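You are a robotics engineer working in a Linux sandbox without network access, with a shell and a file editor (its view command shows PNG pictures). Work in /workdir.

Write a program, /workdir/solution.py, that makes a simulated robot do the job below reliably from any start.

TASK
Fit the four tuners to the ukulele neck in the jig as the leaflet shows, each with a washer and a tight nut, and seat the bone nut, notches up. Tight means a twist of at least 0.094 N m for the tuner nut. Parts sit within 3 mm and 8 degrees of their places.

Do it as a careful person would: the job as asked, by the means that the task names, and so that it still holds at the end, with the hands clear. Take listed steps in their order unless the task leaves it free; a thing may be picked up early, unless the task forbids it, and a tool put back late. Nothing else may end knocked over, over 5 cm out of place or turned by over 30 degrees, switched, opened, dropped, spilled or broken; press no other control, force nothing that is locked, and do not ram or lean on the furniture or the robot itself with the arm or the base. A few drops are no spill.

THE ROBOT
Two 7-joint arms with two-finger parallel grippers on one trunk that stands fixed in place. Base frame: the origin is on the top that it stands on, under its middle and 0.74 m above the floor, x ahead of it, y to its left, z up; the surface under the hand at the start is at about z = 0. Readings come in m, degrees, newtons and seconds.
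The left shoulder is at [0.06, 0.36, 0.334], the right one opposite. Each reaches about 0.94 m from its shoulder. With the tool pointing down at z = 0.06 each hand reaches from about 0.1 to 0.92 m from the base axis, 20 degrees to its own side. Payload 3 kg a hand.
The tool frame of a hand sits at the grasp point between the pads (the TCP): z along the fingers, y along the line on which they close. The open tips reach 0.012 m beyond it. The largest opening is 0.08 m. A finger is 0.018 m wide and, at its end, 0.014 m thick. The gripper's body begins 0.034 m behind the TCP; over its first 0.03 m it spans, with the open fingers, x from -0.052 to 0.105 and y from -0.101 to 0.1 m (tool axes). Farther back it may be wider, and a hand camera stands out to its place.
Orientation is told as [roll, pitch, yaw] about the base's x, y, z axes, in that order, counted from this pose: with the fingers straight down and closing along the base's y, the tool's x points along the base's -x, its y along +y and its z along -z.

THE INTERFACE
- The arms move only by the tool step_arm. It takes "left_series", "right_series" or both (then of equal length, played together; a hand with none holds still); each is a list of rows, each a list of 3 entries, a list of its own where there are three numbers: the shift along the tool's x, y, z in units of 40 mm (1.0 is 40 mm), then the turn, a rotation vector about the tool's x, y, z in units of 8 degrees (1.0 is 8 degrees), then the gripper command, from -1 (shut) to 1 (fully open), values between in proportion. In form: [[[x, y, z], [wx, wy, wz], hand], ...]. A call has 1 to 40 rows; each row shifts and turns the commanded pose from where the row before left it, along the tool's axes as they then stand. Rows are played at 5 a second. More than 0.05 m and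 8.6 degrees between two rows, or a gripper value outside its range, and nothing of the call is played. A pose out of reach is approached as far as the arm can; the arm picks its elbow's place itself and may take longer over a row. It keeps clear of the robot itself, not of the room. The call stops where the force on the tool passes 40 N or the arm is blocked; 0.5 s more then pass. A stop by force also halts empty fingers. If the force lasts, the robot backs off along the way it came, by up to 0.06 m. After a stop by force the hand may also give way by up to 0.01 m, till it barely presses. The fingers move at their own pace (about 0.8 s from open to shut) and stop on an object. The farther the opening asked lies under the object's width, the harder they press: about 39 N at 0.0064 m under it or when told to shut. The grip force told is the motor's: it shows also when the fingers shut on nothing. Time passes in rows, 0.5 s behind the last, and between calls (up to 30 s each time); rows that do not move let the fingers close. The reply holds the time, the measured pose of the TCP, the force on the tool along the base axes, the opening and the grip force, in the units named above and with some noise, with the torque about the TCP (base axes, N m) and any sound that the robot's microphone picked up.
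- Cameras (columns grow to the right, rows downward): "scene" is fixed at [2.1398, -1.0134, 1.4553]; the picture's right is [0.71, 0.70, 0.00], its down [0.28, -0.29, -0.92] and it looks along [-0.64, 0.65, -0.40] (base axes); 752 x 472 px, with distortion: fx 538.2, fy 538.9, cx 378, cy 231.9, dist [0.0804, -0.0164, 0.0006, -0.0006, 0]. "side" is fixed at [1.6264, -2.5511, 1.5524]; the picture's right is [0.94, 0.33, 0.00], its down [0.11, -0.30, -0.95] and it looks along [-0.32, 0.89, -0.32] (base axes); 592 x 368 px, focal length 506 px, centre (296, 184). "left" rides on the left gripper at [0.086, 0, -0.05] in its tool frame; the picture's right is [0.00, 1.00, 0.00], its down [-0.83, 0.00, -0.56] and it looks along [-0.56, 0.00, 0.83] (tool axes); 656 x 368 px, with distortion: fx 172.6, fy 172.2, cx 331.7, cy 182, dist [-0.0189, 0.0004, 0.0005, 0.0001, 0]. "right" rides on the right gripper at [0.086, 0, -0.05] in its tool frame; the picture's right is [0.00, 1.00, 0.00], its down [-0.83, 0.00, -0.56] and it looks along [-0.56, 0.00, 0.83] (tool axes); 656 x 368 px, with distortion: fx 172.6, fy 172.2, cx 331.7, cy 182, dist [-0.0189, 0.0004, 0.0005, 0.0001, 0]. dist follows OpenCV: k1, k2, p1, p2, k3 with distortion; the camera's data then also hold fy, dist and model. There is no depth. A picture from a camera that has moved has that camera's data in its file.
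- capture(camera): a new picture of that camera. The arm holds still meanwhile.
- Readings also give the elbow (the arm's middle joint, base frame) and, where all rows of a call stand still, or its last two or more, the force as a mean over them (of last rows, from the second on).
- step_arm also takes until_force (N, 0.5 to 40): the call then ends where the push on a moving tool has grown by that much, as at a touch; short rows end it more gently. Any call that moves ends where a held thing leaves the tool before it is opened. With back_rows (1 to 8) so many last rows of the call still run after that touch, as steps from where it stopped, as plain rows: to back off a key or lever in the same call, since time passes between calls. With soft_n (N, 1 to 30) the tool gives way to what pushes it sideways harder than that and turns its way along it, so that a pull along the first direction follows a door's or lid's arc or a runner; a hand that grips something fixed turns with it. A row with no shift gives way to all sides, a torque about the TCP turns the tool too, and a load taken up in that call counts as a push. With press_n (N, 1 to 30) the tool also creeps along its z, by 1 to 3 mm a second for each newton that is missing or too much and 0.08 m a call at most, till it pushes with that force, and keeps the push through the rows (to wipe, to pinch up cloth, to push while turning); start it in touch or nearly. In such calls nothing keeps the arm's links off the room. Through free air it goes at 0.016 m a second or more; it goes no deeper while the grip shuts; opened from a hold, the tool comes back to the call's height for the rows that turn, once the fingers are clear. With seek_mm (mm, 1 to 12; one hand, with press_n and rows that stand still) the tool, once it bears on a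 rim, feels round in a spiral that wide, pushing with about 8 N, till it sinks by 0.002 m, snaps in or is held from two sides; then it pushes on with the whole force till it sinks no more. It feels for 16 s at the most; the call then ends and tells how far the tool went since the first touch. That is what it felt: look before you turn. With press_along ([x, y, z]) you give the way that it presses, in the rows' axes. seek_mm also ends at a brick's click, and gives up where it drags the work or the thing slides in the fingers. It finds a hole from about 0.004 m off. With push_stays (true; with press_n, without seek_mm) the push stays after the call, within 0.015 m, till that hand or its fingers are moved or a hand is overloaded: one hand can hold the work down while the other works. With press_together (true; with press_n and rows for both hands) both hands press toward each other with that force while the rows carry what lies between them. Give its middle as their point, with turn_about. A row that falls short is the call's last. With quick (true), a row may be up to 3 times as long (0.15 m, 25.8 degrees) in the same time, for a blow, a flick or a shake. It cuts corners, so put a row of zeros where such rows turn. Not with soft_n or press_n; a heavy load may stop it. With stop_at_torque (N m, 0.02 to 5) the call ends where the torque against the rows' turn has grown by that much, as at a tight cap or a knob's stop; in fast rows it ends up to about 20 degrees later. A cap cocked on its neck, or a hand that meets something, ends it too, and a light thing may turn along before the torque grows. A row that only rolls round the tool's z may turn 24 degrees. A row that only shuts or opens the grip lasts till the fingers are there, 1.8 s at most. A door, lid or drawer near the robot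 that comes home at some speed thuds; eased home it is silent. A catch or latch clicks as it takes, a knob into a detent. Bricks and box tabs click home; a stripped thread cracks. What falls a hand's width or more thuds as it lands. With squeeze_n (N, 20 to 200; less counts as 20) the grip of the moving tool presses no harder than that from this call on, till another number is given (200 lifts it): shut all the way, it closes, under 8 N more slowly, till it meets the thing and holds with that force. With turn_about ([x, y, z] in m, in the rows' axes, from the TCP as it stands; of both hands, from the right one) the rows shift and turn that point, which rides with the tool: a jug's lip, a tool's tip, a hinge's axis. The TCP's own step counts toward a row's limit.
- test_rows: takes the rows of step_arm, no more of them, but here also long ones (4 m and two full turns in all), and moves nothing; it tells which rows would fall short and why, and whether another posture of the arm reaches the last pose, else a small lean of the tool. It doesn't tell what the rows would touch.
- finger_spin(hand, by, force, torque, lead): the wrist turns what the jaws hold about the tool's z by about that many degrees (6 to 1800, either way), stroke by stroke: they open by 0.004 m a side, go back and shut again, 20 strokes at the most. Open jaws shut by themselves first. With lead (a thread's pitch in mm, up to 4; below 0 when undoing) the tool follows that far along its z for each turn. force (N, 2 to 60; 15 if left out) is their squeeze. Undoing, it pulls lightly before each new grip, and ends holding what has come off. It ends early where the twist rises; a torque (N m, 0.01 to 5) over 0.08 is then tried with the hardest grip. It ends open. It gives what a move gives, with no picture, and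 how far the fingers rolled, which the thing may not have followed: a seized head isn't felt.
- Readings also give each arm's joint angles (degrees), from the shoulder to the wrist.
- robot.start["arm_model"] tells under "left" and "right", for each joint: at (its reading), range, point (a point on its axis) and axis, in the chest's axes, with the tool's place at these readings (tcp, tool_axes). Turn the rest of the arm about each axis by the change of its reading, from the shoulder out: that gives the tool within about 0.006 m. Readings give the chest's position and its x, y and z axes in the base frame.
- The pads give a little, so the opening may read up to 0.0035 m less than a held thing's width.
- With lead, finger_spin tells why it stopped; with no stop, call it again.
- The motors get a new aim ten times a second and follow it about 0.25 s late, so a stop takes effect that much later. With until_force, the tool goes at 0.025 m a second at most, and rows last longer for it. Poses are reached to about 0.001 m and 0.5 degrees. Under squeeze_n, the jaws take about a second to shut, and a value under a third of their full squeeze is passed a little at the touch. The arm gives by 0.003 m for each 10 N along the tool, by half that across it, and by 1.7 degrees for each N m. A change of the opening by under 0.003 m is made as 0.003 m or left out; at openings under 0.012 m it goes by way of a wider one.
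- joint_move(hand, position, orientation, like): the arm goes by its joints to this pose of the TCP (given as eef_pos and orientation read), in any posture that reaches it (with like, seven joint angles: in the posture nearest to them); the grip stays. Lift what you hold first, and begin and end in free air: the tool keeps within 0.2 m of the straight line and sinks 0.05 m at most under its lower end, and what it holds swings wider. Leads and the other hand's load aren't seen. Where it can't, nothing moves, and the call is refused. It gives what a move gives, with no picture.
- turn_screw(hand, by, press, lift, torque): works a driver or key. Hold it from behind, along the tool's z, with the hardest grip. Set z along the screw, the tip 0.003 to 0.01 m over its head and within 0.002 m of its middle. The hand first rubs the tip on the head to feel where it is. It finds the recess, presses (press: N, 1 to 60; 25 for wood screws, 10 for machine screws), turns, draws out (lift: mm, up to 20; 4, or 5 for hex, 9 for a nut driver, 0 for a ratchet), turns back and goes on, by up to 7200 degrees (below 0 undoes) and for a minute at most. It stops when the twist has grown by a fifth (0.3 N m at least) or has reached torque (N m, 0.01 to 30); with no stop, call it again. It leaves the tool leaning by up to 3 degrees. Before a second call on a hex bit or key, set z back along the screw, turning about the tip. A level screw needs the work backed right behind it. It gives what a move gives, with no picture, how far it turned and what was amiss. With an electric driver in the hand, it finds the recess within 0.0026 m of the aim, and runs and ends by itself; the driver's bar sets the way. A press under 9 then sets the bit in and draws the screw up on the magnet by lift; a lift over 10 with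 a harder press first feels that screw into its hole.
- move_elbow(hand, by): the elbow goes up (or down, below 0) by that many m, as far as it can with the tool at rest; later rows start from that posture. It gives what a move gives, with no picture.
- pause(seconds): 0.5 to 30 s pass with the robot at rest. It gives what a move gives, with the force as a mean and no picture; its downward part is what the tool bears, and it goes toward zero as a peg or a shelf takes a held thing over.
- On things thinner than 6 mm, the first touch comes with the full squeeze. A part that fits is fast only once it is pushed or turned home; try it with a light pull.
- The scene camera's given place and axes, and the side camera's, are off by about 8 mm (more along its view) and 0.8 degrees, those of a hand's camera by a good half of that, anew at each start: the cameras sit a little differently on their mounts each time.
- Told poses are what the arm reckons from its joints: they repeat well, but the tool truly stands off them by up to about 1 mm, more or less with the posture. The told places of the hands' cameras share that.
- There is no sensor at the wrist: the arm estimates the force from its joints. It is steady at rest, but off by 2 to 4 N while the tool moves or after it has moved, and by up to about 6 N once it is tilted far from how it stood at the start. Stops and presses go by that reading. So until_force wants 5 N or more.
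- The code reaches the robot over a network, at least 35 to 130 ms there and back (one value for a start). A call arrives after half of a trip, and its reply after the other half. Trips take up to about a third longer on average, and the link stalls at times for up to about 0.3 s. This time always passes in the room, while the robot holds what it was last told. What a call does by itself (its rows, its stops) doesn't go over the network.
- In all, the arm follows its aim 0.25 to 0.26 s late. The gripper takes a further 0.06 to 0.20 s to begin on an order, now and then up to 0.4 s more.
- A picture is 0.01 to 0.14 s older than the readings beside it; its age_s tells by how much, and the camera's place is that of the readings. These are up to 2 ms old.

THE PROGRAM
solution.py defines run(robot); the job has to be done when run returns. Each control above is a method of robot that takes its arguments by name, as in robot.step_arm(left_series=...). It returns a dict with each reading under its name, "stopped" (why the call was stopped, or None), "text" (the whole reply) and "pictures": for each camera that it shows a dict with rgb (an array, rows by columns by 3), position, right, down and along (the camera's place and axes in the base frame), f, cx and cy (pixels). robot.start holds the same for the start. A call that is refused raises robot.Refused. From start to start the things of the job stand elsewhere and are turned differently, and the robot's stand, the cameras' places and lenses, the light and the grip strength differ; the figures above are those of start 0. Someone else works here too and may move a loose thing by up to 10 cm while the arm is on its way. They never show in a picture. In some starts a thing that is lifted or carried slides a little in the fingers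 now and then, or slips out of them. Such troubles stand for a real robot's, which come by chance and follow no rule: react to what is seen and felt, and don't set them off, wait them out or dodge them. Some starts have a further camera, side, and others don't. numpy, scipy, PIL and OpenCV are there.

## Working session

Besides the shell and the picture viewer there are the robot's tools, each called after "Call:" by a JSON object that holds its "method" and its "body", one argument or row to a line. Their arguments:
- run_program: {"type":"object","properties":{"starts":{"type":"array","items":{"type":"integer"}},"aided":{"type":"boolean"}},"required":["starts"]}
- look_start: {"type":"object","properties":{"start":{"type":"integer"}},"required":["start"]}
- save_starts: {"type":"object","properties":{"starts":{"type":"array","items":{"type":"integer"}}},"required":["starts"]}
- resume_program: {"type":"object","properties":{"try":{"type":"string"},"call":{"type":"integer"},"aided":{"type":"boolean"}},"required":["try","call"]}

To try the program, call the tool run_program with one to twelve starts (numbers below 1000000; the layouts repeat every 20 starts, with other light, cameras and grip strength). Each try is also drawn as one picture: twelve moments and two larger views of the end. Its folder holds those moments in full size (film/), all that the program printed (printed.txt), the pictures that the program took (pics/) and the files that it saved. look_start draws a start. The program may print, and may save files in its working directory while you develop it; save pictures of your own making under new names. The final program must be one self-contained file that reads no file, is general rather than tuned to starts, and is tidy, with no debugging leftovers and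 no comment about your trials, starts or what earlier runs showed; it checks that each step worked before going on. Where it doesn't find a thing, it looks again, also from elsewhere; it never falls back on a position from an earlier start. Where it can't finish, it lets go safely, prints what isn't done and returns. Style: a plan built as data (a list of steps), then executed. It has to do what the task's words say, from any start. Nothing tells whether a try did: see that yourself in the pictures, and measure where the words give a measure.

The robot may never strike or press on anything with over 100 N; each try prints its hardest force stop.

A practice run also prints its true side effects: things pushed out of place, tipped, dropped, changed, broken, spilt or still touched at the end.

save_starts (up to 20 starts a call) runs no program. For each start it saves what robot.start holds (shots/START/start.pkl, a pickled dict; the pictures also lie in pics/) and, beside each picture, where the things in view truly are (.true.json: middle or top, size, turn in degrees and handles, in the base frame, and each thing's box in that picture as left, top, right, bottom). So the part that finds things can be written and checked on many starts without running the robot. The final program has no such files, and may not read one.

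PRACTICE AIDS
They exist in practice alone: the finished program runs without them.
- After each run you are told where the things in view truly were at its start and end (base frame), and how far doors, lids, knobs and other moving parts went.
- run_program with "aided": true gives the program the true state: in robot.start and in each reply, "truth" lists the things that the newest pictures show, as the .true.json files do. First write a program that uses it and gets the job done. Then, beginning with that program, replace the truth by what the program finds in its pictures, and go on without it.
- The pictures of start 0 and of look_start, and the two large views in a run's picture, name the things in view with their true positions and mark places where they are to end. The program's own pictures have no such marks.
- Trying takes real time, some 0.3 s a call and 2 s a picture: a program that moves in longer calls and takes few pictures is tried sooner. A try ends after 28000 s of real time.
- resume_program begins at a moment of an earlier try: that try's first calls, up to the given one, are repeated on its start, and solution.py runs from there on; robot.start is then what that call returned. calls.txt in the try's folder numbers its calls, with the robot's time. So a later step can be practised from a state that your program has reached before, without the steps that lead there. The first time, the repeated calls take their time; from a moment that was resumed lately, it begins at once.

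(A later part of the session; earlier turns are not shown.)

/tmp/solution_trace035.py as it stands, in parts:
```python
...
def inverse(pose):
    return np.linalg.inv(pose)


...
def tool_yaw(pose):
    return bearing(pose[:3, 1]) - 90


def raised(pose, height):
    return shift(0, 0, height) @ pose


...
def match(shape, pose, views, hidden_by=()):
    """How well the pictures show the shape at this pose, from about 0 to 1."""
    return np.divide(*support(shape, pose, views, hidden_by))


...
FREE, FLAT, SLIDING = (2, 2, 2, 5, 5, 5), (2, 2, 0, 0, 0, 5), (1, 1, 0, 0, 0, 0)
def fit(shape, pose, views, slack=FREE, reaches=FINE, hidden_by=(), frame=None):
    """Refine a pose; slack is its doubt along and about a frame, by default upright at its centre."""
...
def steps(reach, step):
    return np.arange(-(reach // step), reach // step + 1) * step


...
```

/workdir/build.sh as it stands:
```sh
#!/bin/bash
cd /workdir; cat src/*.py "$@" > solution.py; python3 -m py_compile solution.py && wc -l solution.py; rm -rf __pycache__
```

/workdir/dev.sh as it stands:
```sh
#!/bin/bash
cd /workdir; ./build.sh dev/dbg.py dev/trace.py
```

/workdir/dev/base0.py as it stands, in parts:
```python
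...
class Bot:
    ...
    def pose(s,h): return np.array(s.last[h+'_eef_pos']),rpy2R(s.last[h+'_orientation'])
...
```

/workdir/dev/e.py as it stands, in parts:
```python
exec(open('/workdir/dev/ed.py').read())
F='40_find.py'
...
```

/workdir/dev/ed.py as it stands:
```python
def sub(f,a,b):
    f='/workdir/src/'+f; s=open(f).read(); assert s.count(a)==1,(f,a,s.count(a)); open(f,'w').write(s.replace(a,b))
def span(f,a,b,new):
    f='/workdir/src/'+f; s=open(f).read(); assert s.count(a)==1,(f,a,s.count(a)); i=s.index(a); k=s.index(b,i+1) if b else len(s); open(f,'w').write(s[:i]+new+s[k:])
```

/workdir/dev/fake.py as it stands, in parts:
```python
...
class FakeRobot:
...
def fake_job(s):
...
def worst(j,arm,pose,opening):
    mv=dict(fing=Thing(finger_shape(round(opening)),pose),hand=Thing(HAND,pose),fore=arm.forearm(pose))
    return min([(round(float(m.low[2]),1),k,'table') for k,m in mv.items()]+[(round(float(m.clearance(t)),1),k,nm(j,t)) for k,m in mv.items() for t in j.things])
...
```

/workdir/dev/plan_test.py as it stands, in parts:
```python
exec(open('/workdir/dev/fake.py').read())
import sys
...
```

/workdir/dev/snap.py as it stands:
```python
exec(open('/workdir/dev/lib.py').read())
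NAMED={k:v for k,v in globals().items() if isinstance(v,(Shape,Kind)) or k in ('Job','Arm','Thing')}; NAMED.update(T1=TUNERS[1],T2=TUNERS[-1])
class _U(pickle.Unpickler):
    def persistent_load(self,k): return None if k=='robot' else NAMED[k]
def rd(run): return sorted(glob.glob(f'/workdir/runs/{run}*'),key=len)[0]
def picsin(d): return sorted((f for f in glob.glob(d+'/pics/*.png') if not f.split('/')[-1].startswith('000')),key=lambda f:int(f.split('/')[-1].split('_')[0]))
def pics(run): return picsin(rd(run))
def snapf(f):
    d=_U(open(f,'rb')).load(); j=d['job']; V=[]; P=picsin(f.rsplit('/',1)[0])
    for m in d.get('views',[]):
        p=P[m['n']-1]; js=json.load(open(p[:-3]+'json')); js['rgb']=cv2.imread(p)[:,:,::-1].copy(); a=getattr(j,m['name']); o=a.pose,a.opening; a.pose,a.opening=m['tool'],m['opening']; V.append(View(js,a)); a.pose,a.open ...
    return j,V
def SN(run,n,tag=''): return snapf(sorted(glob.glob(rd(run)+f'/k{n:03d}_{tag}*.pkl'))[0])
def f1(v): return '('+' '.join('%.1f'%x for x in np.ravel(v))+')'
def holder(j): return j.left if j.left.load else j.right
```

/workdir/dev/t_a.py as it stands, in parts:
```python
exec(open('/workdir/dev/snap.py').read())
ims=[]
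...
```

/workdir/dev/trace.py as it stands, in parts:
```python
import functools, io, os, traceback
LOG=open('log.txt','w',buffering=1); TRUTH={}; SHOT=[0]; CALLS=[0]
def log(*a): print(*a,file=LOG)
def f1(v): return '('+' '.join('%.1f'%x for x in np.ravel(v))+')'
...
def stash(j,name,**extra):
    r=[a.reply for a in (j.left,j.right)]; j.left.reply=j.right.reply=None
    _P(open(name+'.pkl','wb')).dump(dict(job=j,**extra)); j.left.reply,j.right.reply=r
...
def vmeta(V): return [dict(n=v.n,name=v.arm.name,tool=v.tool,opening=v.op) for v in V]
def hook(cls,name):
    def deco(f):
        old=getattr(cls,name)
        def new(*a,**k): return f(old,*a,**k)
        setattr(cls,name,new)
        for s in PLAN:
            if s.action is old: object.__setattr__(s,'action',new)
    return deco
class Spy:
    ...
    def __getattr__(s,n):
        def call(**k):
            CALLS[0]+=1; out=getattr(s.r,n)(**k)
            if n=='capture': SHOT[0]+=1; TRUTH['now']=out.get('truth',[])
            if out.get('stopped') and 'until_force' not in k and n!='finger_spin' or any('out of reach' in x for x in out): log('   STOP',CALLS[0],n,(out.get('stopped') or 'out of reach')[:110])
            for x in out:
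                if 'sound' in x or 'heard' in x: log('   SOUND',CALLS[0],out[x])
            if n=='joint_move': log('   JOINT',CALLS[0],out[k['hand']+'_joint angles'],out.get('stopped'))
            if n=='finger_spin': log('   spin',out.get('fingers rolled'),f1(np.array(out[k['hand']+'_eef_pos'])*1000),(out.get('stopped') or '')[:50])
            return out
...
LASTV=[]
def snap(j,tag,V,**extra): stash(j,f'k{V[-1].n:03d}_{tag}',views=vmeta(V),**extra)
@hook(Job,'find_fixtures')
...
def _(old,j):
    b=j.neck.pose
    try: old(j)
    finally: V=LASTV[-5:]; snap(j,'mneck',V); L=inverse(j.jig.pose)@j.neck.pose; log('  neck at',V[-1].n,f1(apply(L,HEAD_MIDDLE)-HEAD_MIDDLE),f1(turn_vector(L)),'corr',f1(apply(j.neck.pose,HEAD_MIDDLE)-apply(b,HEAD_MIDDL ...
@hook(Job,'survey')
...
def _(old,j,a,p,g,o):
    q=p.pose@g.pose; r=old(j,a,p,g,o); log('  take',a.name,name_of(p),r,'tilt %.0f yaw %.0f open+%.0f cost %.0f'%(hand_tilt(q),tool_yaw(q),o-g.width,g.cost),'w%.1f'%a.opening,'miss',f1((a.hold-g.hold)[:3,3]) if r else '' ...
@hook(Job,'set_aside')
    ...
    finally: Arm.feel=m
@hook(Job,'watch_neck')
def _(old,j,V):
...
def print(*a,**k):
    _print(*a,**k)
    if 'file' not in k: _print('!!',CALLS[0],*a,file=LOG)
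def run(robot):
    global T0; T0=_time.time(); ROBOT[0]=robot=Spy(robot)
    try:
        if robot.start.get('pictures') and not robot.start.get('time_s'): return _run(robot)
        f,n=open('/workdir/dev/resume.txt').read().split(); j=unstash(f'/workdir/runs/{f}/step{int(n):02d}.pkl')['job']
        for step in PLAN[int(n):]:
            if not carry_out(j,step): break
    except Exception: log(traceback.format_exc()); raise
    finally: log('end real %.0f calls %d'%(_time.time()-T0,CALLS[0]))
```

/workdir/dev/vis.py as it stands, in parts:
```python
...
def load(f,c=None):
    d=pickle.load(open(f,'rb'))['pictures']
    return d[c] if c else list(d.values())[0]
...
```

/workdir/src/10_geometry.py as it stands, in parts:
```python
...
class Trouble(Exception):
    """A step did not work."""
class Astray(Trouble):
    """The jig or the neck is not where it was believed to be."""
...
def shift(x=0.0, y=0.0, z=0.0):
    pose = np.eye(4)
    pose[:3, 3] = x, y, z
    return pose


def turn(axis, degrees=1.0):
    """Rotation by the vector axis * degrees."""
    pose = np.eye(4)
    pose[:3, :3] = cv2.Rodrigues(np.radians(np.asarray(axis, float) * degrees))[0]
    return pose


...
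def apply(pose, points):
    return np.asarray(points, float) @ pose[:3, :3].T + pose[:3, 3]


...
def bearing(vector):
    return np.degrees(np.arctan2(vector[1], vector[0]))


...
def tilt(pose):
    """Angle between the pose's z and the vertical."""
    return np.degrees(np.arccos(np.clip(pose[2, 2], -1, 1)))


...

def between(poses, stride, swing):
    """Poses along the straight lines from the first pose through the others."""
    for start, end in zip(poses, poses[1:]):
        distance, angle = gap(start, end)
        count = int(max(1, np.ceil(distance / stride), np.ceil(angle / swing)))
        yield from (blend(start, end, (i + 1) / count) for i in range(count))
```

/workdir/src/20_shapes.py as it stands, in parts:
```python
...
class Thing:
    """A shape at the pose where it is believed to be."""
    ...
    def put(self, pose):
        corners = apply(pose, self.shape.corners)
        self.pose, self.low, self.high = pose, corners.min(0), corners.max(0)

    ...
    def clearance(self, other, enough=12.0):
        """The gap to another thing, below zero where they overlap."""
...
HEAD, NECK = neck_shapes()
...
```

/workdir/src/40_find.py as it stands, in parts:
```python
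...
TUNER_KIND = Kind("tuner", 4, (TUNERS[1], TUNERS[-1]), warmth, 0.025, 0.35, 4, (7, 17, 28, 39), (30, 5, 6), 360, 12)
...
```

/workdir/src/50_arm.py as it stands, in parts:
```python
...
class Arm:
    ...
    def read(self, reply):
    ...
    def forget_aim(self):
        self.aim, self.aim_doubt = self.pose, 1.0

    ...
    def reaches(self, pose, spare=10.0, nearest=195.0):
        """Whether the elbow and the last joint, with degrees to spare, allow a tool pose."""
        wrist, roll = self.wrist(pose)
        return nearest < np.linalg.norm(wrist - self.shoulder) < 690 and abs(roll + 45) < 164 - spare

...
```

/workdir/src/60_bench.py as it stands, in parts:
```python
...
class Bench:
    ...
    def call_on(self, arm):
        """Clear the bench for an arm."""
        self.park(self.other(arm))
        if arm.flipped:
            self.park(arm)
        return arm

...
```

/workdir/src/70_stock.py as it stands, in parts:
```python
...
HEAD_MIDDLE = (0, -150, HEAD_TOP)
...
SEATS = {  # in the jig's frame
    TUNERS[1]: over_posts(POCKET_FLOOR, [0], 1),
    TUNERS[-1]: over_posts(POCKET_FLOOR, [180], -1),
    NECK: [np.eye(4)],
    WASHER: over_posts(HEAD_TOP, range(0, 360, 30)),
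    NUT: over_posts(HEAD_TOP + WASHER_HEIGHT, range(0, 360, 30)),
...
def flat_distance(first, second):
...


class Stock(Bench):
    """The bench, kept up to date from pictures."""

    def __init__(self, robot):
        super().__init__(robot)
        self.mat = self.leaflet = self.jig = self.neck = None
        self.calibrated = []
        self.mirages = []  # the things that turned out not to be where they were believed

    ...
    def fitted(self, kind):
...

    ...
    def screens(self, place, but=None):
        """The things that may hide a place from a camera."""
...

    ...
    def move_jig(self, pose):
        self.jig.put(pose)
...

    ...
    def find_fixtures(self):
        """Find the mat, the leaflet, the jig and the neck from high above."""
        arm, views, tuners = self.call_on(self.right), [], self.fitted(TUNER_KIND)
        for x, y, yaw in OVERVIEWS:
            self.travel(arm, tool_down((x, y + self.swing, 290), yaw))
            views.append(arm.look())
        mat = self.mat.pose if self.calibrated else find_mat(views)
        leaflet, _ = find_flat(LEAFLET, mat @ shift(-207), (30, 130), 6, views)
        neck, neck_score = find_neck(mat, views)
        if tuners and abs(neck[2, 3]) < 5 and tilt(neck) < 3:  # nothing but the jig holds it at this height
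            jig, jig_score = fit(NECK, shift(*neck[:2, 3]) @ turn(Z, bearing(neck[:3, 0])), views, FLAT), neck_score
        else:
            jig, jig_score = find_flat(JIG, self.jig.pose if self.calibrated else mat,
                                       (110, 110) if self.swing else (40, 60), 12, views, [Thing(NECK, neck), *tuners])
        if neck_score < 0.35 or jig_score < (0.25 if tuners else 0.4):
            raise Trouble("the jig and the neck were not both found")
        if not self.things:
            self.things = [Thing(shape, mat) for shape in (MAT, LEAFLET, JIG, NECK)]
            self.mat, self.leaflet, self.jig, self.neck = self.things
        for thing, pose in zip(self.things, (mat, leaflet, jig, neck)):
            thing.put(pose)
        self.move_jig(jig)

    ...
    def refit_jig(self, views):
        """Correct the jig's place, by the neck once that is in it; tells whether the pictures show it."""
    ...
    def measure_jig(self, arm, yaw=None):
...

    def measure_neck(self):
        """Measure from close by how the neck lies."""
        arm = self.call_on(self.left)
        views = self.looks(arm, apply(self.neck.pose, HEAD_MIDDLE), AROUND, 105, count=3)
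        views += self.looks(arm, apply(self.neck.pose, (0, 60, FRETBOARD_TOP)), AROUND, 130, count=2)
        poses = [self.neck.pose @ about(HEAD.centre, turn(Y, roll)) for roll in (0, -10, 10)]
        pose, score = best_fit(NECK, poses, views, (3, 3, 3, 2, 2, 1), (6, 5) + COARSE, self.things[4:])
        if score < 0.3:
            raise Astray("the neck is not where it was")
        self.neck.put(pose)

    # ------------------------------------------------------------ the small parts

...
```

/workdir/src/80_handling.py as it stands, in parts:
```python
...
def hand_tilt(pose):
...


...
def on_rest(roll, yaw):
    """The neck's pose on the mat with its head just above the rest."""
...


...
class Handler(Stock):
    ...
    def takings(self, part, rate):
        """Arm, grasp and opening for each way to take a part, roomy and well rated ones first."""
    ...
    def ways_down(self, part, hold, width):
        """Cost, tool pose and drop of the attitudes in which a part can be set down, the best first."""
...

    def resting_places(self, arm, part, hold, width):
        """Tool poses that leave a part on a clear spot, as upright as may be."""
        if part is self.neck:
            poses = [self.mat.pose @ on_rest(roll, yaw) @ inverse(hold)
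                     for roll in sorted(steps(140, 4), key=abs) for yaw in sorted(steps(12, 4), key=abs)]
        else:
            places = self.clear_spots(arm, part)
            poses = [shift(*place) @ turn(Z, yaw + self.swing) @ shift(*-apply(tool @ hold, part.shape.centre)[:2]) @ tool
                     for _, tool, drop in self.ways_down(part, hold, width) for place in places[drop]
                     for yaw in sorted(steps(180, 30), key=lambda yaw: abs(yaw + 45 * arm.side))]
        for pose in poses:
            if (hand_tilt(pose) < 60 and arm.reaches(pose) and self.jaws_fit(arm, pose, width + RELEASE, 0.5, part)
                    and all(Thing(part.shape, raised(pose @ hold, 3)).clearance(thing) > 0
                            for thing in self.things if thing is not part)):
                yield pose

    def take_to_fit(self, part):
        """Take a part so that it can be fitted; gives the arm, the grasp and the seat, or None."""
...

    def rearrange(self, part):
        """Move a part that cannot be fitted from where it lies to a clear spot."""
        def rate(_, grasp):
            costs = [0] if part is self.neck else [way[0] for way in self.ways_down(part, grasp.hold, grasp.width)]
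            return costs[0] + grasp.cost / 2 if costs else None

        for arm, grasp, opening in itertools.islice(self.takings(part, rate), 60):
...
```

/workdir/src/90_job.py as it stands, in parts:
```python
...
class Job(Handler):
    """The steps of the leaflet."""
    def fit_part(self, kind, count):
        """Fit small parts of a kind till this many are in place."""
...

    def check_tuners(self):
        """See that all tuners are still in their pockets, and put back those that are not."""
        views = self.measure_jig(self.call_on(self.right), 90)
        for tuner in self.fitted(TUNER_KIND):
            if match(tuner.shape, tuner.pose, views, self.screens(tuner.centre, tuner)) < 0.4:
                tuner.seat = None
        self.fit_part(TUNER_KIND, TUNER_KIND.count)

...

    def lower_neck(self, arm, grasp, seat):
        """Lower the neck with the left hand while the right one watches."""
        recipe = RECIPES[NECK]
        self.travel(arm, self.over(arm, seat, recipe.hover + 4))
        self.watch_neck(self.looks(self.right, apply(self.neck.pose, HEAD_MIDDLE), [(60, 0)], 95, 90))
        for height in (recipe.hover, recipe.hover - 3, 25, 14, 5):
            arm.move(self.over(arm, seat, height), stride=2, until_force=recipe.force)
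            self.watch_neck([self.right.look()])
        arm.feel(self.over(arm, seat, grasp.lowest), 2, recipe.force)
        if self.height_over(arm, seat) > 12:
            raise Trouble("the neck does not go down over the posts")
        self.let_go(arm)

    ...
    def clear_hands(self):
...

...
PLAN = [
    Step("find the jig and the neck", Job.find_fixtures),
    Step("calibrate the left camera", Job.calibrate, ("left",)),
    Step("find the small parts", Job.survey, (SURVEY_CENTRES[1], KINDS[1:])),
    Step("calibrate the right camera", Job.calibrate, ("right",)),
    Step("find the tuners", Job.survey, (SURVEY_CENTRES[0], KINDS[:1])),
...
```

```bash
cd /workdir && cat > /tmp/e2.py <<'EOF'
exec(open('/workdir/dev/ed.py').read())
span('90_job.py','    def check_tuners(self):','    def lower_neck','''    def check_tuners(self, views, least):
        """Tell whether all tuners are seen in their pockets; those that are not count as loose again."""
        for tuner in self.fitted(TUNER_KIND):
            if match(tuner.shape, tuner.pose, views, self.screens(tuner.centre, tuner)) < least:
                tuner.seat = None
        return len(self.fitted(TUNER_KIND)) == TUNER_KIND.count

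    def fit_neck(self):
        """Put the neck over the posts; it goes to its rest first if it lies badly or a tuner is out."""
        for _ in range(5):
            covering = flat_distance(apply(self.neck.pose, HEAD_MIDDLE), apply(self.jig.pose, HEAD_MIDDLE)) < 70
            if not covering:
                self.check_tuners(self.measure_jig(self.call_on(self.right), 90), 0.4)
                self.fit_part(TUNER_KIND, TUNER_KIND.count)
            views = self.measure_neck()
            if covering and is_at_jig_height(self.neck.pose, 2.2):
                self.neck.seat = SEATS[NECK][0]
                self.move_jig(levelled(self.neck.pose))
                self.refit_jig(views)
            ready = not covering or self.check_tuners(views, 0.25)
            if ready and self.neck.seat is not None:
                return
            self.move_neck(ready)
        raise Trouble("the neck is not seen to lie in the jig")

    def move_neck(self, into_jig):
        """Move the neck into the jig if that is wanted and can be done, or else onto its rest."""
        self.neck.seat = None
        try:
            taken = into_jig and self.take_to_fit(self.neck)
            if taken:
                return self.lower_neck(*taken)
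            self.rearrange(self.neck)
        finally:
            self.neck.snags += 1
        if tilt(self.neck.pose) > 10:  # it rolls on when it is let go
            self.find_fixtures()

''')
sub('70_stock.py','''        if tuners and abs(neck[2, 3]) < 5 and tilt(neck) < 3:  # nothing but the jig holds it at this height
            jig, jig_score = fit(NECK, shift(*neck[:2, 3]) @ turn(Z, bearing(neck[:3, 0])), views, FLAT), neck_score
''','''        if tuners and is_at_jig_height(neck, 5):
            jig, jig_score = fit(NECK, levelled(neck), views, FLAT), neck_score
''')
sub('70_stock.py','''class Stock(Bench):''','''def is_at_jig_height(neck, tolerance):
    """Whether the neck lies level at the height where nothing but the jig holds it."""
    return abs(neck[2, 3]) < tolerance and tilt(neck) < 3


class Stock(Bench):''')
sub('70_stock.py','''            raise Astray("the neck is not where it was")
        self.neck.put(pose)
''','''            raise Astray("the neck is not where it was")
        self.neck.put(pose)
        return views
''')
sub('10_geometry.py','''def between(''','''def levelled(pose):
    """The pose, set upright on the bench."""
    return shift(*pose[:2, 3]) @ turn(Z, bearing(pose[:3, 0]))


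def between(''')
EOF
python3 /tmp/e2.py
python3 - <<'EOF'
import re
f='/workdir/dev/trace.py'; s=open(f).read()
s=s.replace("""    try: old(j)
    finally: V=LASTV[-5:]""","""    try: return old(j)
    finally: V=LASTV[-5:]""")
s=s.replace("""            CALLS[0]+=1; out=getattr(s.r,n)(**k)
""","""            CALLS[0]+=1; out=getattr(s.r,n)(**k)
            if n not in('capture','test_rows'):
                h=k.get('hand') or ('left' if 'left_series' in k else 'right')
                print(CALLS[0],n,h,len(k.get(h+'_series',[])),{a:b for a,b in k.items() if 'series' not in a and a!='hand'} or '',f1(np.array(out[h+'_eef_pos'])*1000),f1(out[h+'_orientation']),'F',f1(out[h+'_contact_force']),'w%.1f'%(out[h+'_width']*1000),'j',f1(out[h+'_joint angles']),(out.get('stopped') or '')[:90],file=CLOG)
            elif n=='capture': print(CALLS[0],'capture',SHOT[0]+1,k['camera'],file=CLOG)
""")
s=s.replace("LOG=open('log.txt','w',buffering=1);","LOG=open('log.txt','w',buffering=1); CLOG=open('moves.txt','w',buffering=1);")
s=s.replace("stash(j,f'k{V[-1].n:03d}_{tag}',views=vmeta(V),**extra)","stash(j,f'k{V[-1].n:03d}_{tag}',views=vmeta(V),truth=TRUTH.get('now'),**extra)")
s=s.replace("""        for step in PLAN[int(n):]:
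""","""        reply=robot.pause(seconds=.5)
        for a in (j.left,j.right):
            a.load=None; a.read(reply); a.forget_aim(); a.asked_opening=a.opening; a.told_mount=a.mount
        if os.path.exists('/workdir/dev/resume_extra.py'): exec(open('/workdir/dev/resume_extra.py').read())
        for step in PLAN[int(n):]:
""")
s=s.replace("""@hook(Job,'watch_neck')""","""@hook(Job,'check_tuners')
def _(old,j,V,least):
    log('  tuners',V[-1].n,' '.join('%.2f'%match(t.shape,t.pose,V,j.screens(t.centre,t)) for t in j.fitted(TUNER_KIND))); return old(j,V,least)
@hook(Job,'watch_neck')""")
open(f,'w').write(s)
EOF
./dev.sh; OMP_NUM_THREADS=1 timeout 560 python3 dev/plan_test.py 'range(20)' | cut -c1-260
```

```text
2159 solution.py
1: T-- Tr10-- T-- Tr1-- Kl10 Wl15--- W--- Wl10--- W^-- N--- N--- N--- N--- B--- 3
0: T-- Tr5-- Tr10-- T-- K Wl15--- Wl20--- W--- W--- N[l0 t0>0]--- N^-- N--- N--- B--- 7
3: T-- Tr10-- T-- T-- Kl1 Wl15--- W--- W--- W--- N--- N--- N--- B[l0 t0>0]--- 3
2: Tr13-- Tr10-- T-- T[r50 t89>10]-- Kl1 Wl15--- W--- Wl5^-- W--- N--- Nl3--- N--- N[l10 t0>0]^-- B--- 7
5: Tr18-- Tr4--(f1) T-- T-- Kl6 Wl15--- W--- W--- W--- N--- N--- N--- Nl0/w5^-- B--- 4
6: T-- T-- T-- T-- K Wl15--- W^-- Wl15--- Wl5^-- N--- N--- N--- N--- B--- 3
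4: Tr20-- T-- T-- Tr7-- K Wl15--- W--- Wl0/w5--- W--- N--- N--- Nl0/w9--- N[l20 t0>0]--- Bl28--- 9
7: T-- Tr2-- Tr6-- T-- Kl6 Wl15--- W--- Wl5--- W--- N--- N--- N[l20 t0>0]--- N--- B--- 8
8: T[r31/w5 t90>90][r40 t90>15]-- T-- T-- T-- Kl1 Wl15--- W--- W--- W--- N--- N--- N--- N--- Bl17--- 5
9: T-- T[r20 t90>15]-- T-- T-- K Wl15--- W^-- W--- W--- N[l0 t0>0]--- N--- N--- N--- B--- 7
10: Tr23-- T-- T-- T-- Kl1 Wl15--- W--- Wr5^-- Wl5^-- N--- N--- N[l10 t0>0]--- B--- 9
11: T-- T-- Tr10-- T-- Kl1 Wl15--- W^-- W--- Wl5^-- N[l0 t0>0]--- N--- N--- B--- 6
12: T-- Tr14-- Tr13-- T-- Kl5 Wl15--- W^-- Wl15--- Wl5^-- N[l0 t0>0]--- Nl0/w5--- N--- N--- B[l30 t0>0]--- 7
13: T-- T-- Tr6-- T-- Kl1 Wl15--- W--- W--- W--- N[l10/w9 t0>0]--- N--- N--- N[l0 t0>0]--- Bl38/w5--- 12
14: T[r44/w5 t104>30]-- T-- T-- T-- Kl1 Wl15--- W--- Wl10--- W--- N[l0 t0>0]^-- N--- N--- N[l20 t0>0]--- B--- 11
15: T-- T-- T-- T-- Kl1 Wl20--- W--- Wl20/w9^-- W--- N--- N--- N--- Nl0/w5--- B--- 7
16: T-- T-- T-- T[r20 t90>15]-- K[r5 t5>40]l40 Wl15--- Wl5--- Wl5--- W--- N--- N^-- N--- N[l0 t0>0]--- B[l16 t16>0]--- 8
17: T-- T[r20 t90>15]-- T-- K Wl15--- W--- Wl10--- W^-- N--- N[l0 t0>0]--- N[l0 t0>0]--- N^-- B[l0 t90>45][r45 t45>0]--- 11
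19: T-- T-- T-- T-- Kl1 Wl15--- W^-- Wl10--- W--- N--- N--- N--- N--- B--- 3
18: T-- T-- T-- Tr10-- K{l0}(11s) Wl15--- W--- W^-- W--- N--- N--- N--- N^-- B--- 14
```

```bash
cd /workdir && cat > /tmp/e3.py <<'EOF'
exec(open('/workdir/dev/ed.py').read())
sub('80_handling.py','''            poses = [self.mat.pose @ on_rest(roll, yaw) @ inverse(hold)
                     for roll in sorted(steps(140, 4), key=abs) for yaw in sorted(steps(12, 4), key=abs)]
''','''            rolls = sorted(steps(max(0, tilt(part.pose) - 30), 4), key=abs)
            poses = [self.mat.pose @ on_rest(roll, yaw) @ inverse(hold)
                     for roll in rolls for yaw in sorted(steps(12, 4), key=abs)]
''')
sub('80_handling.py','''            costs = [0] if part is self.neck else [way[0] for way in self.ways_down(part, grasp.hold, grasp.width)]
            return costs[0] + grasp.cost / 2 if costs else None
''','''            if part is self.neck:
                return 2 * hand_tilt(grasp.pose) + grasp.cost / 2
            ways = self.ways_down(part, grasp.hold, grasp.width)
            return ways[0][0] + grasp.cost / 2 if ways else None
''')
EOF
python3 /tmp/e3.py; OMP_NUM_THREADS=1 timeout 560 python3 dev/plan_test.py '[1,16]' | cut -c1-260
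cat > /tmp/t2.py <<'EOF'
exec(open('/workdir/dev/snap.py').read())
src=open('/workdir/dev/fake.py').read().split('\n',1)[1]; exec(src)
j0=fake_job(9)
j=_U(open('/workdir/runs/037_start9/step10.pkl','rb')).load()['job']; j.robot=FakeRobot()
for a in (j.left,j.right): a.robot=j.robot
P=np.load('/tmp/side2.npy'); print(P.round(2)); j.neck.put(P); j.clear_hands()
take0=Job.take
def take(self,arm,part,grasp,opening):
    p=part.pose@grasp.pose; r=take0(self,arm,part,grasp,opening); print('take',arm.name,r,f1(p[:3,3]),'tilt %.0f yaw %.0f'%(hand_tilt(p),tool_yaw(p)),'w',grasp.width,opening,'at',f1(grasp.pose[:3,3])); return r
Job.take=take
lg=Job.let_go
def let_go(self,arm): print('let go',f1(arm.aim[:3,3]),'tilt %.0f yaw %.0f'%(hand_tilt(arm.aim),tool_yaw(arm.aim)),'neck tilt %.0f'%tilt(self.neck.pose)); lg(self,arm); print(' to',f1(arm.aim[:3,3]))
Job.let_go=let_go
t=time.time(); print(j.take_to_fit(j.neck),time.time()-t); j.rearrange(j.neck); print(time.time()-t)
EOF
OMP_NUM_THREADS=1 python3 /tmp/t2.py
```

```text
1: T-- Tr10-- T-- Tr1-- Kl10 Wl15--- W--- Wl10--- W^-- N--- N--- N--- N--- B--- 3
16: T-- T-- T-- T[r20 t90>15]-- K[r5 t5>0] Wl15--- Wl5--- Wl5--- W--- N--- N^-- N--- N[l0 t0>0]--- B[l16 t16>0]--- 8
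[[  0.5   -0.13  -0.85 558.68]
 [  0.04   0.99  -0.12 -36.91]
 [  0.86   0.03   0.51  12.98]
 [  0.     0.     0.     1.  ]]
None 0.009519338607788086Traceback (most recent call last):
  File "/tmp/t2.py", line 14, in <module>
    t=time.time(); print(j.take_to_fit(j.neck),time.time()-t); j.rearrange(j.neck); print(time.time()-t)
                                                               ~~~~~~~~~~~^^^^^^^^
  File "/workdir/src/80_handling.py", line 218, in rearrange
    raise Trouble("there is no room to take hold of the part")
Trouble: there is no room to take hold of the part
```

```bash
cd /workdir && cat >> /tmp/t2.py <<'EOF'
EOF
sed -i '$d' /tmp/t2.py; cat >> /tmp/t2.py <<'EOF'
L=inverse(j.jig.pose)@P; print('in jig',f1(apply(L,HEAD_MIDDLE)),f1(apply(L,(0,20,70))),f1(apply(L,(0,164,22))))
n=0
for arm,g,o in itertools.islice(j.takings(j.neck,lambda a,g:2*hand_tilt(g.pose)+g.cost/2),70):
    p=P@g.pose; ok=next(j.resting_places(arm,j.neck,g.hold,g.width),None)
    if n%6==0 or ok is not None: print(arm.name,'tilt %.0f yaw %.0f'%(hand_tilt(p),tool_yaw(p)),'w%.0f'%g.width,'rel %.0f'%hand_tilt(g.pose),f1(g.pose[:3,3]),ok is not None)
    if n==0:
        for roll in (0,-12,12,-28,28):
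            q=j.mat.pose@on_rest(roll,0)@inverse(g.hold); print('  ',roll,'%.0f'%hand_tilt(q),arm.reaches(q),worst(j,arm,q,g.width+9),[round(Thing(NECK,raised(q@g.hold,3)).clearance(t),1) for t in j.things if t is not j.neck][:4])
    n+=1
print(n)
EOF
OMP_NUM_THREADS=1 python3 /tmp/t2.py | cut -c1-200; ls runs/037_start9/film | head -30
```

```text
[[  0.5   -0.13  -0.85 558.68]
 [  0.04   0.99  -0.12 -36.91]
 [  0.86   0.03   0.51  12.98]
 [  0.     0.     0.     1.  ]]
in jig (91.2 -154.3 45.6) (71.0 14.5 48.9) (93.4 163.2 28.2)
right tilt 10 yaw -262 w20 rel 70 (3.8 20.0 71.4) False
   0 90 False (-45.0, 'hand', 'table') [np.float64(4.0), np.float64(243.3), np.float64(71.5), np.float64(170.2)]
   -12 78 False (-30.4, 'hand', 'table') [np.float64(4.0), np.float64(242.8), np.float64(71.0), np.float64(169.7)]
   12 102 False (-64.7, 'hand', 'table') [np.float64(4.0), np.float64(242.8), np.float64(71.0), np.float64(169.7)]
   -28 62 False (-7.2, 'hand', 'table') [np.float64(3.3), np.float64(244.4), np.float64(72.5), np.float64(171.2)]
   28 118 False (-122.3, 'hand', 'table') [np.float64(3.3), np.float64(233.6), np.float64(61.7), np.float64(160.4)]
right tilt 20 yaw -256 w20 rel 70 (3.5 21.3 71.4) False
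right tilt 13 yaw -259 w20 rel 70 (3.7 -24.3 71.4) False
right tilt 15 yaw -86 w20 rel 70 (3.7 19.3 71.4) False
right tilt 20 yaw -262 w20 rel 80 (3.9 0.0 70.7) False
right tilt 22 yaw -89 w20 rel 70 (3.5 18.7 71.4) False
right tilt 13 yaw -259 w20 rel 70 (3.7 45.7 71.4) False
right tilt 15 yaw -86 w20 rel 70 (3.7 -25.7 71.4) False
right tilt 20 yaw -256 w20 rel 70 (3.5 1.3 71.4) False
right tilt 22 yaw -89 w20 rel 70 (3.5 -26.3 71.4) False
right tilt 23 yaw -84 w20 rel 80 (3.9 19.3 70.7) False
right tilt 22 yaw -260 w20 rel 80 (3.9 20.7 70.7) False
70
00_0s.png
01_33s.png
02_54s.png
03_84s.png
04_131s.png
05_158s.png
06_197s.png
07_233s.png
08_297s.png
09_366s.png
10_431s.png
11_515s.png
```

```bash
cd /workdir && sed -i 's/tilt(part.pose) - 30), 4)/tilt(part.pose) - 15), 4)/' src/80_handling.py && sed -i '/^L=inverse/,$d' /tmp/t2.py && cat >> /tmp/t2.py <<'EOF'
t=time.time(); j.rearrange(j.neck); print(time.time()-t)
EOF
OMP_NUM_THREADS=1 python3 /tmp/t2.py | cut -c1-200; sed -n '/== 10/,$p' runs/037_start9/log.txt | head -24 | cut -c1-170; sed -n '325,350p' runs/037_start9/calls.txt | cut -c1-120
```

```text
[[  0.5   -0.13  -0.85 558.68]
 [  0.04   0.99  -0.12 -36.91]
 [  0.86   0.03   0.51  12.98]
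 [  0.     0.     0.     1.  ]]
take right True (497.1 -26.2 52.7) tilt 15 yaw -266 w 20 34 at (3.7 19.3 71.4)
let go (554.7 -24.3 72.7) tilt 46 yaw -261 neck tilt 44
 to (615.9 -20.1 103.6)
0.5876798629760742
== 10 lower the neck over the posts call 303 real 530
  jig 78 3 True (0.1 -0.2) m0.63
  neck at 83 (164.7 0.1 -11.6) (-0.0 -0.1 -0.1) corr (-0.1 0.7 0.5) m0.76
  hover 84 m0.70 w274 (-0.2 -0.3 0.0)
  take left neck True tilt 0 yaw -90 open+14 cost 0 w39.9 miss (-0.1 0.0 0.0)
   STOP 342 step_arm stopped in row 4 (left hand): the held thing left the tool; the commanded pose is now the measured one
!! 342 lower the neck over the posts: the left arm was stopped on its way
!! 355 lower the neck over the posts: the jig and the neck were not both found
  neck at 92 (53.2 -0.1 44.6) (-0.3 -0.0 0.1) corr (0.0 0.0 0.0) m0.01
!! 373 lower the neck over the posts: the neck is not where it was
!! 385 lower the neck over the posts: the jig and the neck were not both found
  neck at 100 (53.2 -0.1 44.6) (-0.3 -0.0 0.1) corr (0.0 0.0 0.0) m0.02
!! 403 lower the neck over the posts: the neck is not where it was
!! 415 lower the neck over the posts: the jig and the neck were not both found
!! 415 Not done: lower the neck over the posts; put on washer 1; put on washer 2; put on washer 3; put on washer 4; screw on and tighten nut 1; screw on and tighten nut 2
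== 99 let go call 415 real 683
== 20 move the hands clear call 416 real 687
end real 690 calls 418
325 387.5 s step_arm
326 387.5 s capture
327 387.6 s test_rows
328 389.2 s step_arm
329 389.2 s capture
330 389.7 s test_rows
331 389.8 s test_rows
332 391.9 s step_arm
333 392.0 s capture
334 393.6 s step_arm
335 395.5 s step_arm
336 396.7 s step_arm
337 397.8 s step_arm
338 399.0 s step_arm
339 400.6 s step_arm
340 403.2 s step_arm
341 403.3 s test_rows
342 404.6 s step_arm
343 406.1 s pause
344 408.9 s step_arm
345 408.9 s test_rows
346 413.1 s step_arm
347 413.2 s test_rows
348 417.8 s step_arm
349 417.8 s capture
350 417.9 s test_rows
```

```bash
cd /workdir && echo "037_start9 10" > dev/resume.txt && echo "carry_out(j,Step('refind',Job.find_fixtures)); PLAN[12:]=[]" > dev/resume_extra.py && ./dev.sh
```

```text
2162 solution.py
```

Call:
{"method": "resume_program", "body": {
  "try": "037_start9",
  "call": 343,
  "aided": true
}}

```text
start 9: the program ran to its end; ended at 723 s after 209 calls; force stops 2, the hardest at 40 N; side effects: none; picture: runs/038_start9/film.png
truly, at the start (base frame, m): ukulele tuner middle [0.603, -0.347, 0.032], turned 127.0 degrees; ukulele tuner middle [0.497, -0.444, 0.012], turned -59.0 degrees; ukulele tuner middle [0.375, -0.45, 0.022], turned -86.0 degrees; ukulele tuner middle [0.5, -0.28, 0.032], turned 79.0 degrees; ukulele neck middle [0.59, -0.038, 0.038], turned 90.0 degrees; brass tuner washer middle [0.425, 0.218, 0.019], turned 90.0 degrees; brass tuner washer middle [0.425, 0.264, 0.019], turned 90.0 degrees; brass tuner washer middle [0.379, 0.218, 0.019], turned 90.0 degrees; brass tuner washer middle [0.379, 0.264, 0.019], turned 90.0 degrees; white bone nut middle [0.608, 0.204,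 0.015], turned 167.0 degrees; tuner nut middle [0.413, 0.271, 0.013], turned 148.0 degrees; tuner nut middle [0.464, 0.302, 0.013], turned 50.0 degrees; tuner nut middle [0.631, 0.312, 0.013], turned -111.0 degrees; tuner nut middle [0.382, 0.353, 0.003], turned 38.0 degrees; maple neck jig middle [0.425, -0.04, 0.033], turned 90.0 degrees; ukulele board middle [0.495, -0.04, 0.024], turned 90.0 degrees
truly, at the end (base frame, m): ukulele tuner middle [0.456, -0.166, 0.069], turned 90.0 degrees; ukulele tuner middle [0.457, -0.211, 0.069], turned 90.0 degrees; ukulele tuner middle [0.392, -0.211, 0.069], turned 89.0 degrees; ukulele tuner middle [0.392, -0.166, 0.069], turned 89.0 degrees; ukulele neck middle [0.509, -0.103, 0.042], turned 95.0 degrees; white bone nut middle [0.608, 0.204, 0.015], turned 167.0 degrees; maple neck jig middle [0.424, -0.04, 0.033], turned 90.0 degrees; ukulele board middle [0.495, -0.04, 0.024], turned 90.0 degrees; ukulele leaflet middle [0.22, -0.04, 0.133], turned 90.0 degrees
truly, parts that move: brown carton left bottom flap turns from 90 (shut) to 0 (open) degrees: -1.1 at the start, -1.1 to -1.1 on the way, -1.1 at the end; brown carton right bottom flap turns from 90 (shut) to 0 (open) degrees: 1 at the start, 1 to 1 on the way, 1 at the end
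lower the neck over the posts: the part did not come up with the jaws
lower the neck over the posts: the left arm was stopped on its way
lower the neck over the posts: the left arm was stopped on its way
lower the neck over the posts: the neck is not where it was
lower the neck over the posts: the neck is not where it was
lower the neck over the posts: the neck is not where it was
```

```bash
cd /workdir; cut -c1-170 runs/038_start9/log.txt; ls runs/038_start9/film
```

```text
== 99 refind call 1 real 1
 fixtures jig [424.8  -40.23   0.  ] yaw 0.1 tilt 0.0 0.45 neck (134.6 3.0 15.3) y4 t60 s0.00 true+2.0 0.60 leaf (219.9 -39.5) 0.30
== 10 lower the neck over the posts call 12 real 43
  jig 6 3 True (-0.3 -0.0) m0.65
  tuners 6 0.53 0.51 0.54 0.51
  neck at 11 (91.4 -3.8 -25.8) (5.0 -59.6 5.8) corr (-0.1 0.6 -0.2) m0.61
  hover 12 m0.57 w174 (-0.1 0.1 0.0)
   STOP 51 step_arm stopped in row 5 (right hand): the held thing left the tool; the commanded pose is now the measured one
!! 51 lower the neck over the posts: the part did not come up with the jaws
 fixtures jig [425.23 -39.56   0.  ] yaw 0.0 tilt 0.0 0.44 neck (122.8 5.9 -9.0) y-169 t61 s0.00 true+25.8 0.44 leaf (220.3 -40.3) 0.36
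  jig 18 3 True (-0.4 -0.7) m0.69
  tuners 18 0.51 0.49 0.52 0.51
   STOP 81 step_arm stopped in row 3 (left hand): the force on the tool passed its limit at 40 N (the readings are from after the 
  neck at 20 (41.2 298.6 -51.5) (87.7 2.9 -148.7) corr (0.0 0.0 0.0) m0.09
!! 81 lower the neck over the posts: the left arm was stopped on its way
  jig 23 3 True (-0.6 -0.2) m0.64
  tuners 23 0.53 0.52 0.55 0.54
   STOP 101 step_arm stopped in row 10 (left hand): the force on the tool passed its limit at 40 N (the readings are from after the
  neck at 24 (41.7 298.9 -51.5) (87.7 3.0 -148.7) corr (0.0 0.0 0.0) m0.13
!! 101 lower the neck over the posts: the left arm was stopped on its way
  jig 27 3 True (-0.2 -0.0) m0.70
  tuners 27 0.46 0.53 0.53 0.48
  neck at 32 (41.5 299.0 -51.5) (87.7 3.0 -148.6) corr (0.0 0.0 0.0) m0.05
!! 131 lower the neck over the posts: the neck is not where it was
 fixtures jig [424.02 -39.8    0.  ] yaw 0.1 tilt 0.0 0.41 neck (103.5 134.0 7.4) y54 t75 s0.00 true+197.7 0.51 leaf (219.7 -39.0) 0.32
  jig 38 3 True (0.2 -0.8) m0.64
  tuners 38 0.54 0.50 0.51 0.50
  neck at 43 (59.9 135.7 -5.0) (-6.7 -74.7 19.0) corr (0.0 0.0 0.0) m0.14
!! 170 lower the neck over the posts: the neck is not where it was
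 fixtures jig [424.07 -40.13   0.  ] yaw 0.1 tilt 0.0 0.44 neck (-1.8 -122.6 54.3) y-30 t99 s0.00 true+68.1 0.52 leaf (220.7 -38.8) 0.32
  jig 49 3 True (-0.0 -0.3) m0.64
  tuners 49 0.50 0.53 0.55 0.54
  neck at 54 (58.1 182.7 -12.4) (-131.6 1.5 -111.4) corr (0.0 0.0 0.0) m0.19
!! 209 lower the neck over the posts: the neck is not where it was
end real 294 calls 209
00_0s.png
01_33s.png
02_61s.png
03_92s.png
04_140s.png
05_176s.png
06_233s.png
07_297s.png
08_366s.png
09_471s.png
10_593s.png
11_723s.png
```

View /workdir/runs/038_start9/film.png

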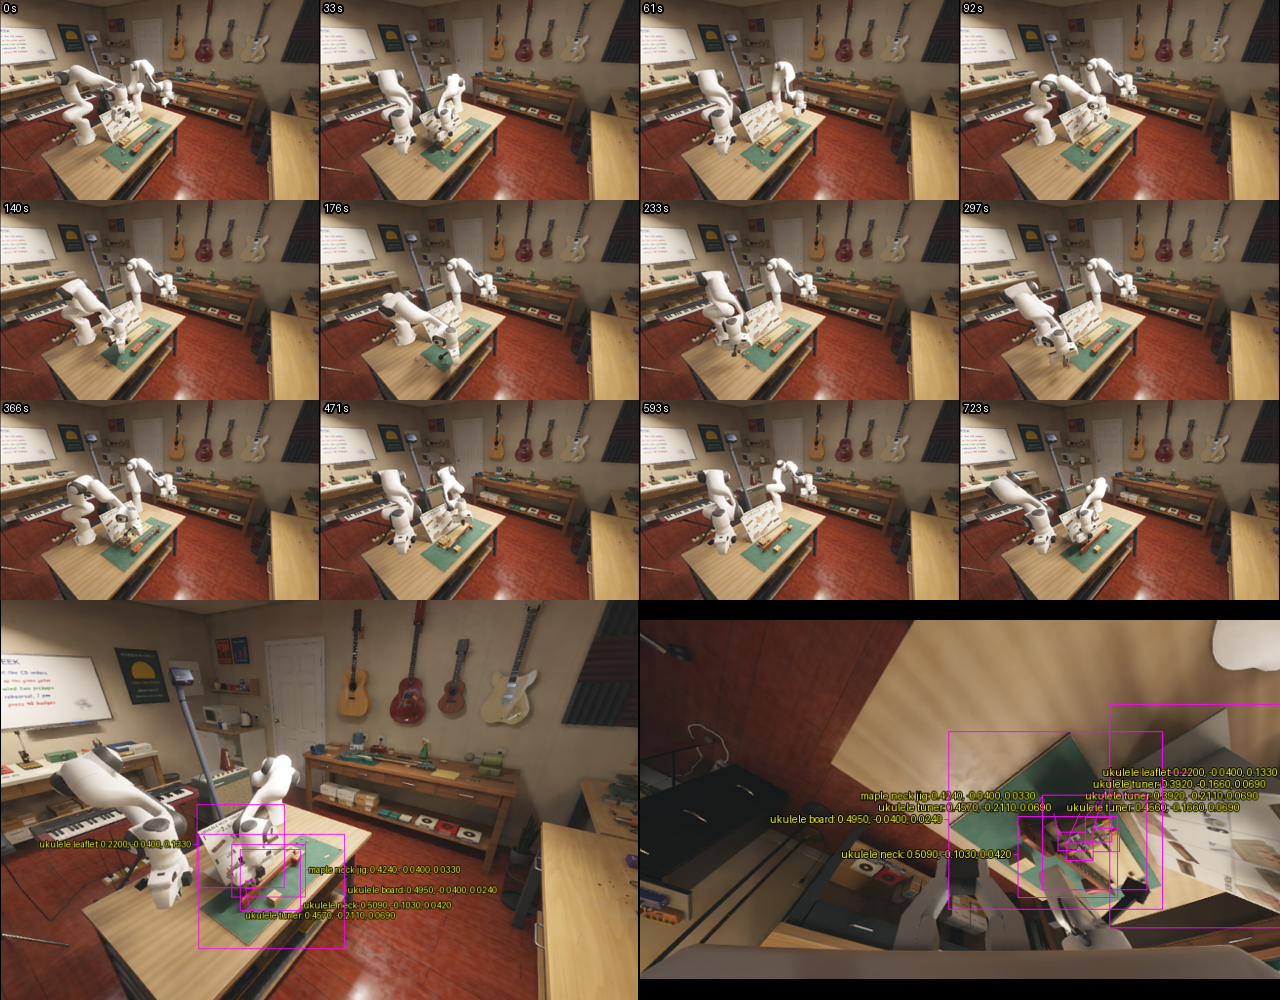

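```bash
cd /workdir && sed -n '/^4[0-9] /,/^53 /p' runs/038_start9/moves.txt | cut -c1-175; grep -E '^(7[6-9]|8[01]) ' runs/038_start9/moves.txt | cut -c1-175; cat > /tmp/t3.py <<'EOF'
exec(open('/workdir/dev/snap.py').read())
P=pics('038_start9'); print(len(P),P[0])
ims=[cv2.imread(P[i-1]) for i in (12,13,14,15)]
cv2.imwrite('/workdir/v/a.png',np.vstack([np.hstack(ims[:2]),np.hstack(ims[2:])]))
EOF
python3 /tmp/t3.py
```

```text
40 step_arm left 17  (479.9 519.5 260.0) (-0.1 0.0 -44.9) F (-0.9 1.1 0.7) w0.0 j (-126.1 36.3 108.4 140.1 -40.3 60.1 -35.6) 
43 step_arm right 17  (506.6 -25.0 92.1) (10.8 -10.1 92.1) F (1.3 0.1 2.4) w33.6 j (3.5 29.5 30.4 122.4 -0.7 36.4 -61.3) 
44 capture 12 right
45 step_arm right 5  (500.9 -25.7 72.4) (10.8 -10.1 92.1) F (1.5 0.1 2.0) w33.6 j (4.4 31.5 29.5 123.1 -1.7 33.7 -60.8) 
46 step_arm right 7 {'until_force': 8} (497.8 -26.2 53.4) (10.6 -9.7 92.1) F (1.4 1.3 2.4) w33.6 j (5.7 33.6 28.0 123.2 -3.1 31.4 -60.0) 
47 step_arm right 3  (497.9 -26.2 53.4) (10.6 -9.7 92.1) F (1.4 1.4 2.3) w33.6 j (5.7 33.6 28.0 123.2 -3.1 31.4 -60.0) 
48 step_arm right 3  (497.0 -25.5 53.1) (10.6 -9.7 92.1) F (1.3 1.1 2.4) w33.6 j (5.8 33.6 28.0 123.2 -3.1 31.4 -59.9) 
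49 step_arm right 3  (497.0 -25.6 53.1) (10.6 -9.7 92.1) F (1.3 1.1 2.4) w33.6 j (5.8 33.6 28.0 123.2 -3.1 31.4 -59.9) 
50 step_arm right 1 {'squeeze_n': 200} (497.2 -25.8 52.5) (10.6 -9.7 92.1) F (1.9 1.0 2.5) w20.3 j (5.8 33.7 27.9 123.2 -3.2 31.3 -59.9) 
51 step_arm right 10  (496.9 -26.2 87.8) (10.6 -9.7 92.1) F (1.2 0.2 -0.4) w0.0 j (3.9 28.9 30.3 124.2 -1.1 34.9 -60.5) stopped in row 5 (right hand): the held thing left the 
52 pause right 0 {'seconds': 1} (497.1 -26.2 87.8) (10.6 -9.7 92.1) F (1.2 0.2 -0.6) w0.0 j (3.8 29.0 30.3 124.2 -1.1 34.9 -60.6) 
53 step_arm right 8 {'until_force': 15} (505.1 -25.5 132.2) (10.6 -9.7 92.1) F (0.4 0.8 0.7) w0.0 j (1.9 24.2 32.5 123.0 1.4 40.7 -61.5) 
76 capture 19 left
78 step_arm left 5  (472.1 111.8 80.7) (0.2 0.1 0.2) F (3.8 7.8 16.2) w0.0 j (-20.7 26.5 46.7 138.0 -41.3 29.7 60.4) 
79 capture 20 left
81 step_arm left 5  (485.2 97.2 80.4) (0.2 0.4 0.0) F (-0.1 1.9 -0.4) w0.0 j (-18.5 29.1 46.0 134.2 -41.3 32.1 60.6) stopped in row 3 (left hand): the force on the tool passed
54 /workdir/runs/038_start9/pics/385_right.png
```

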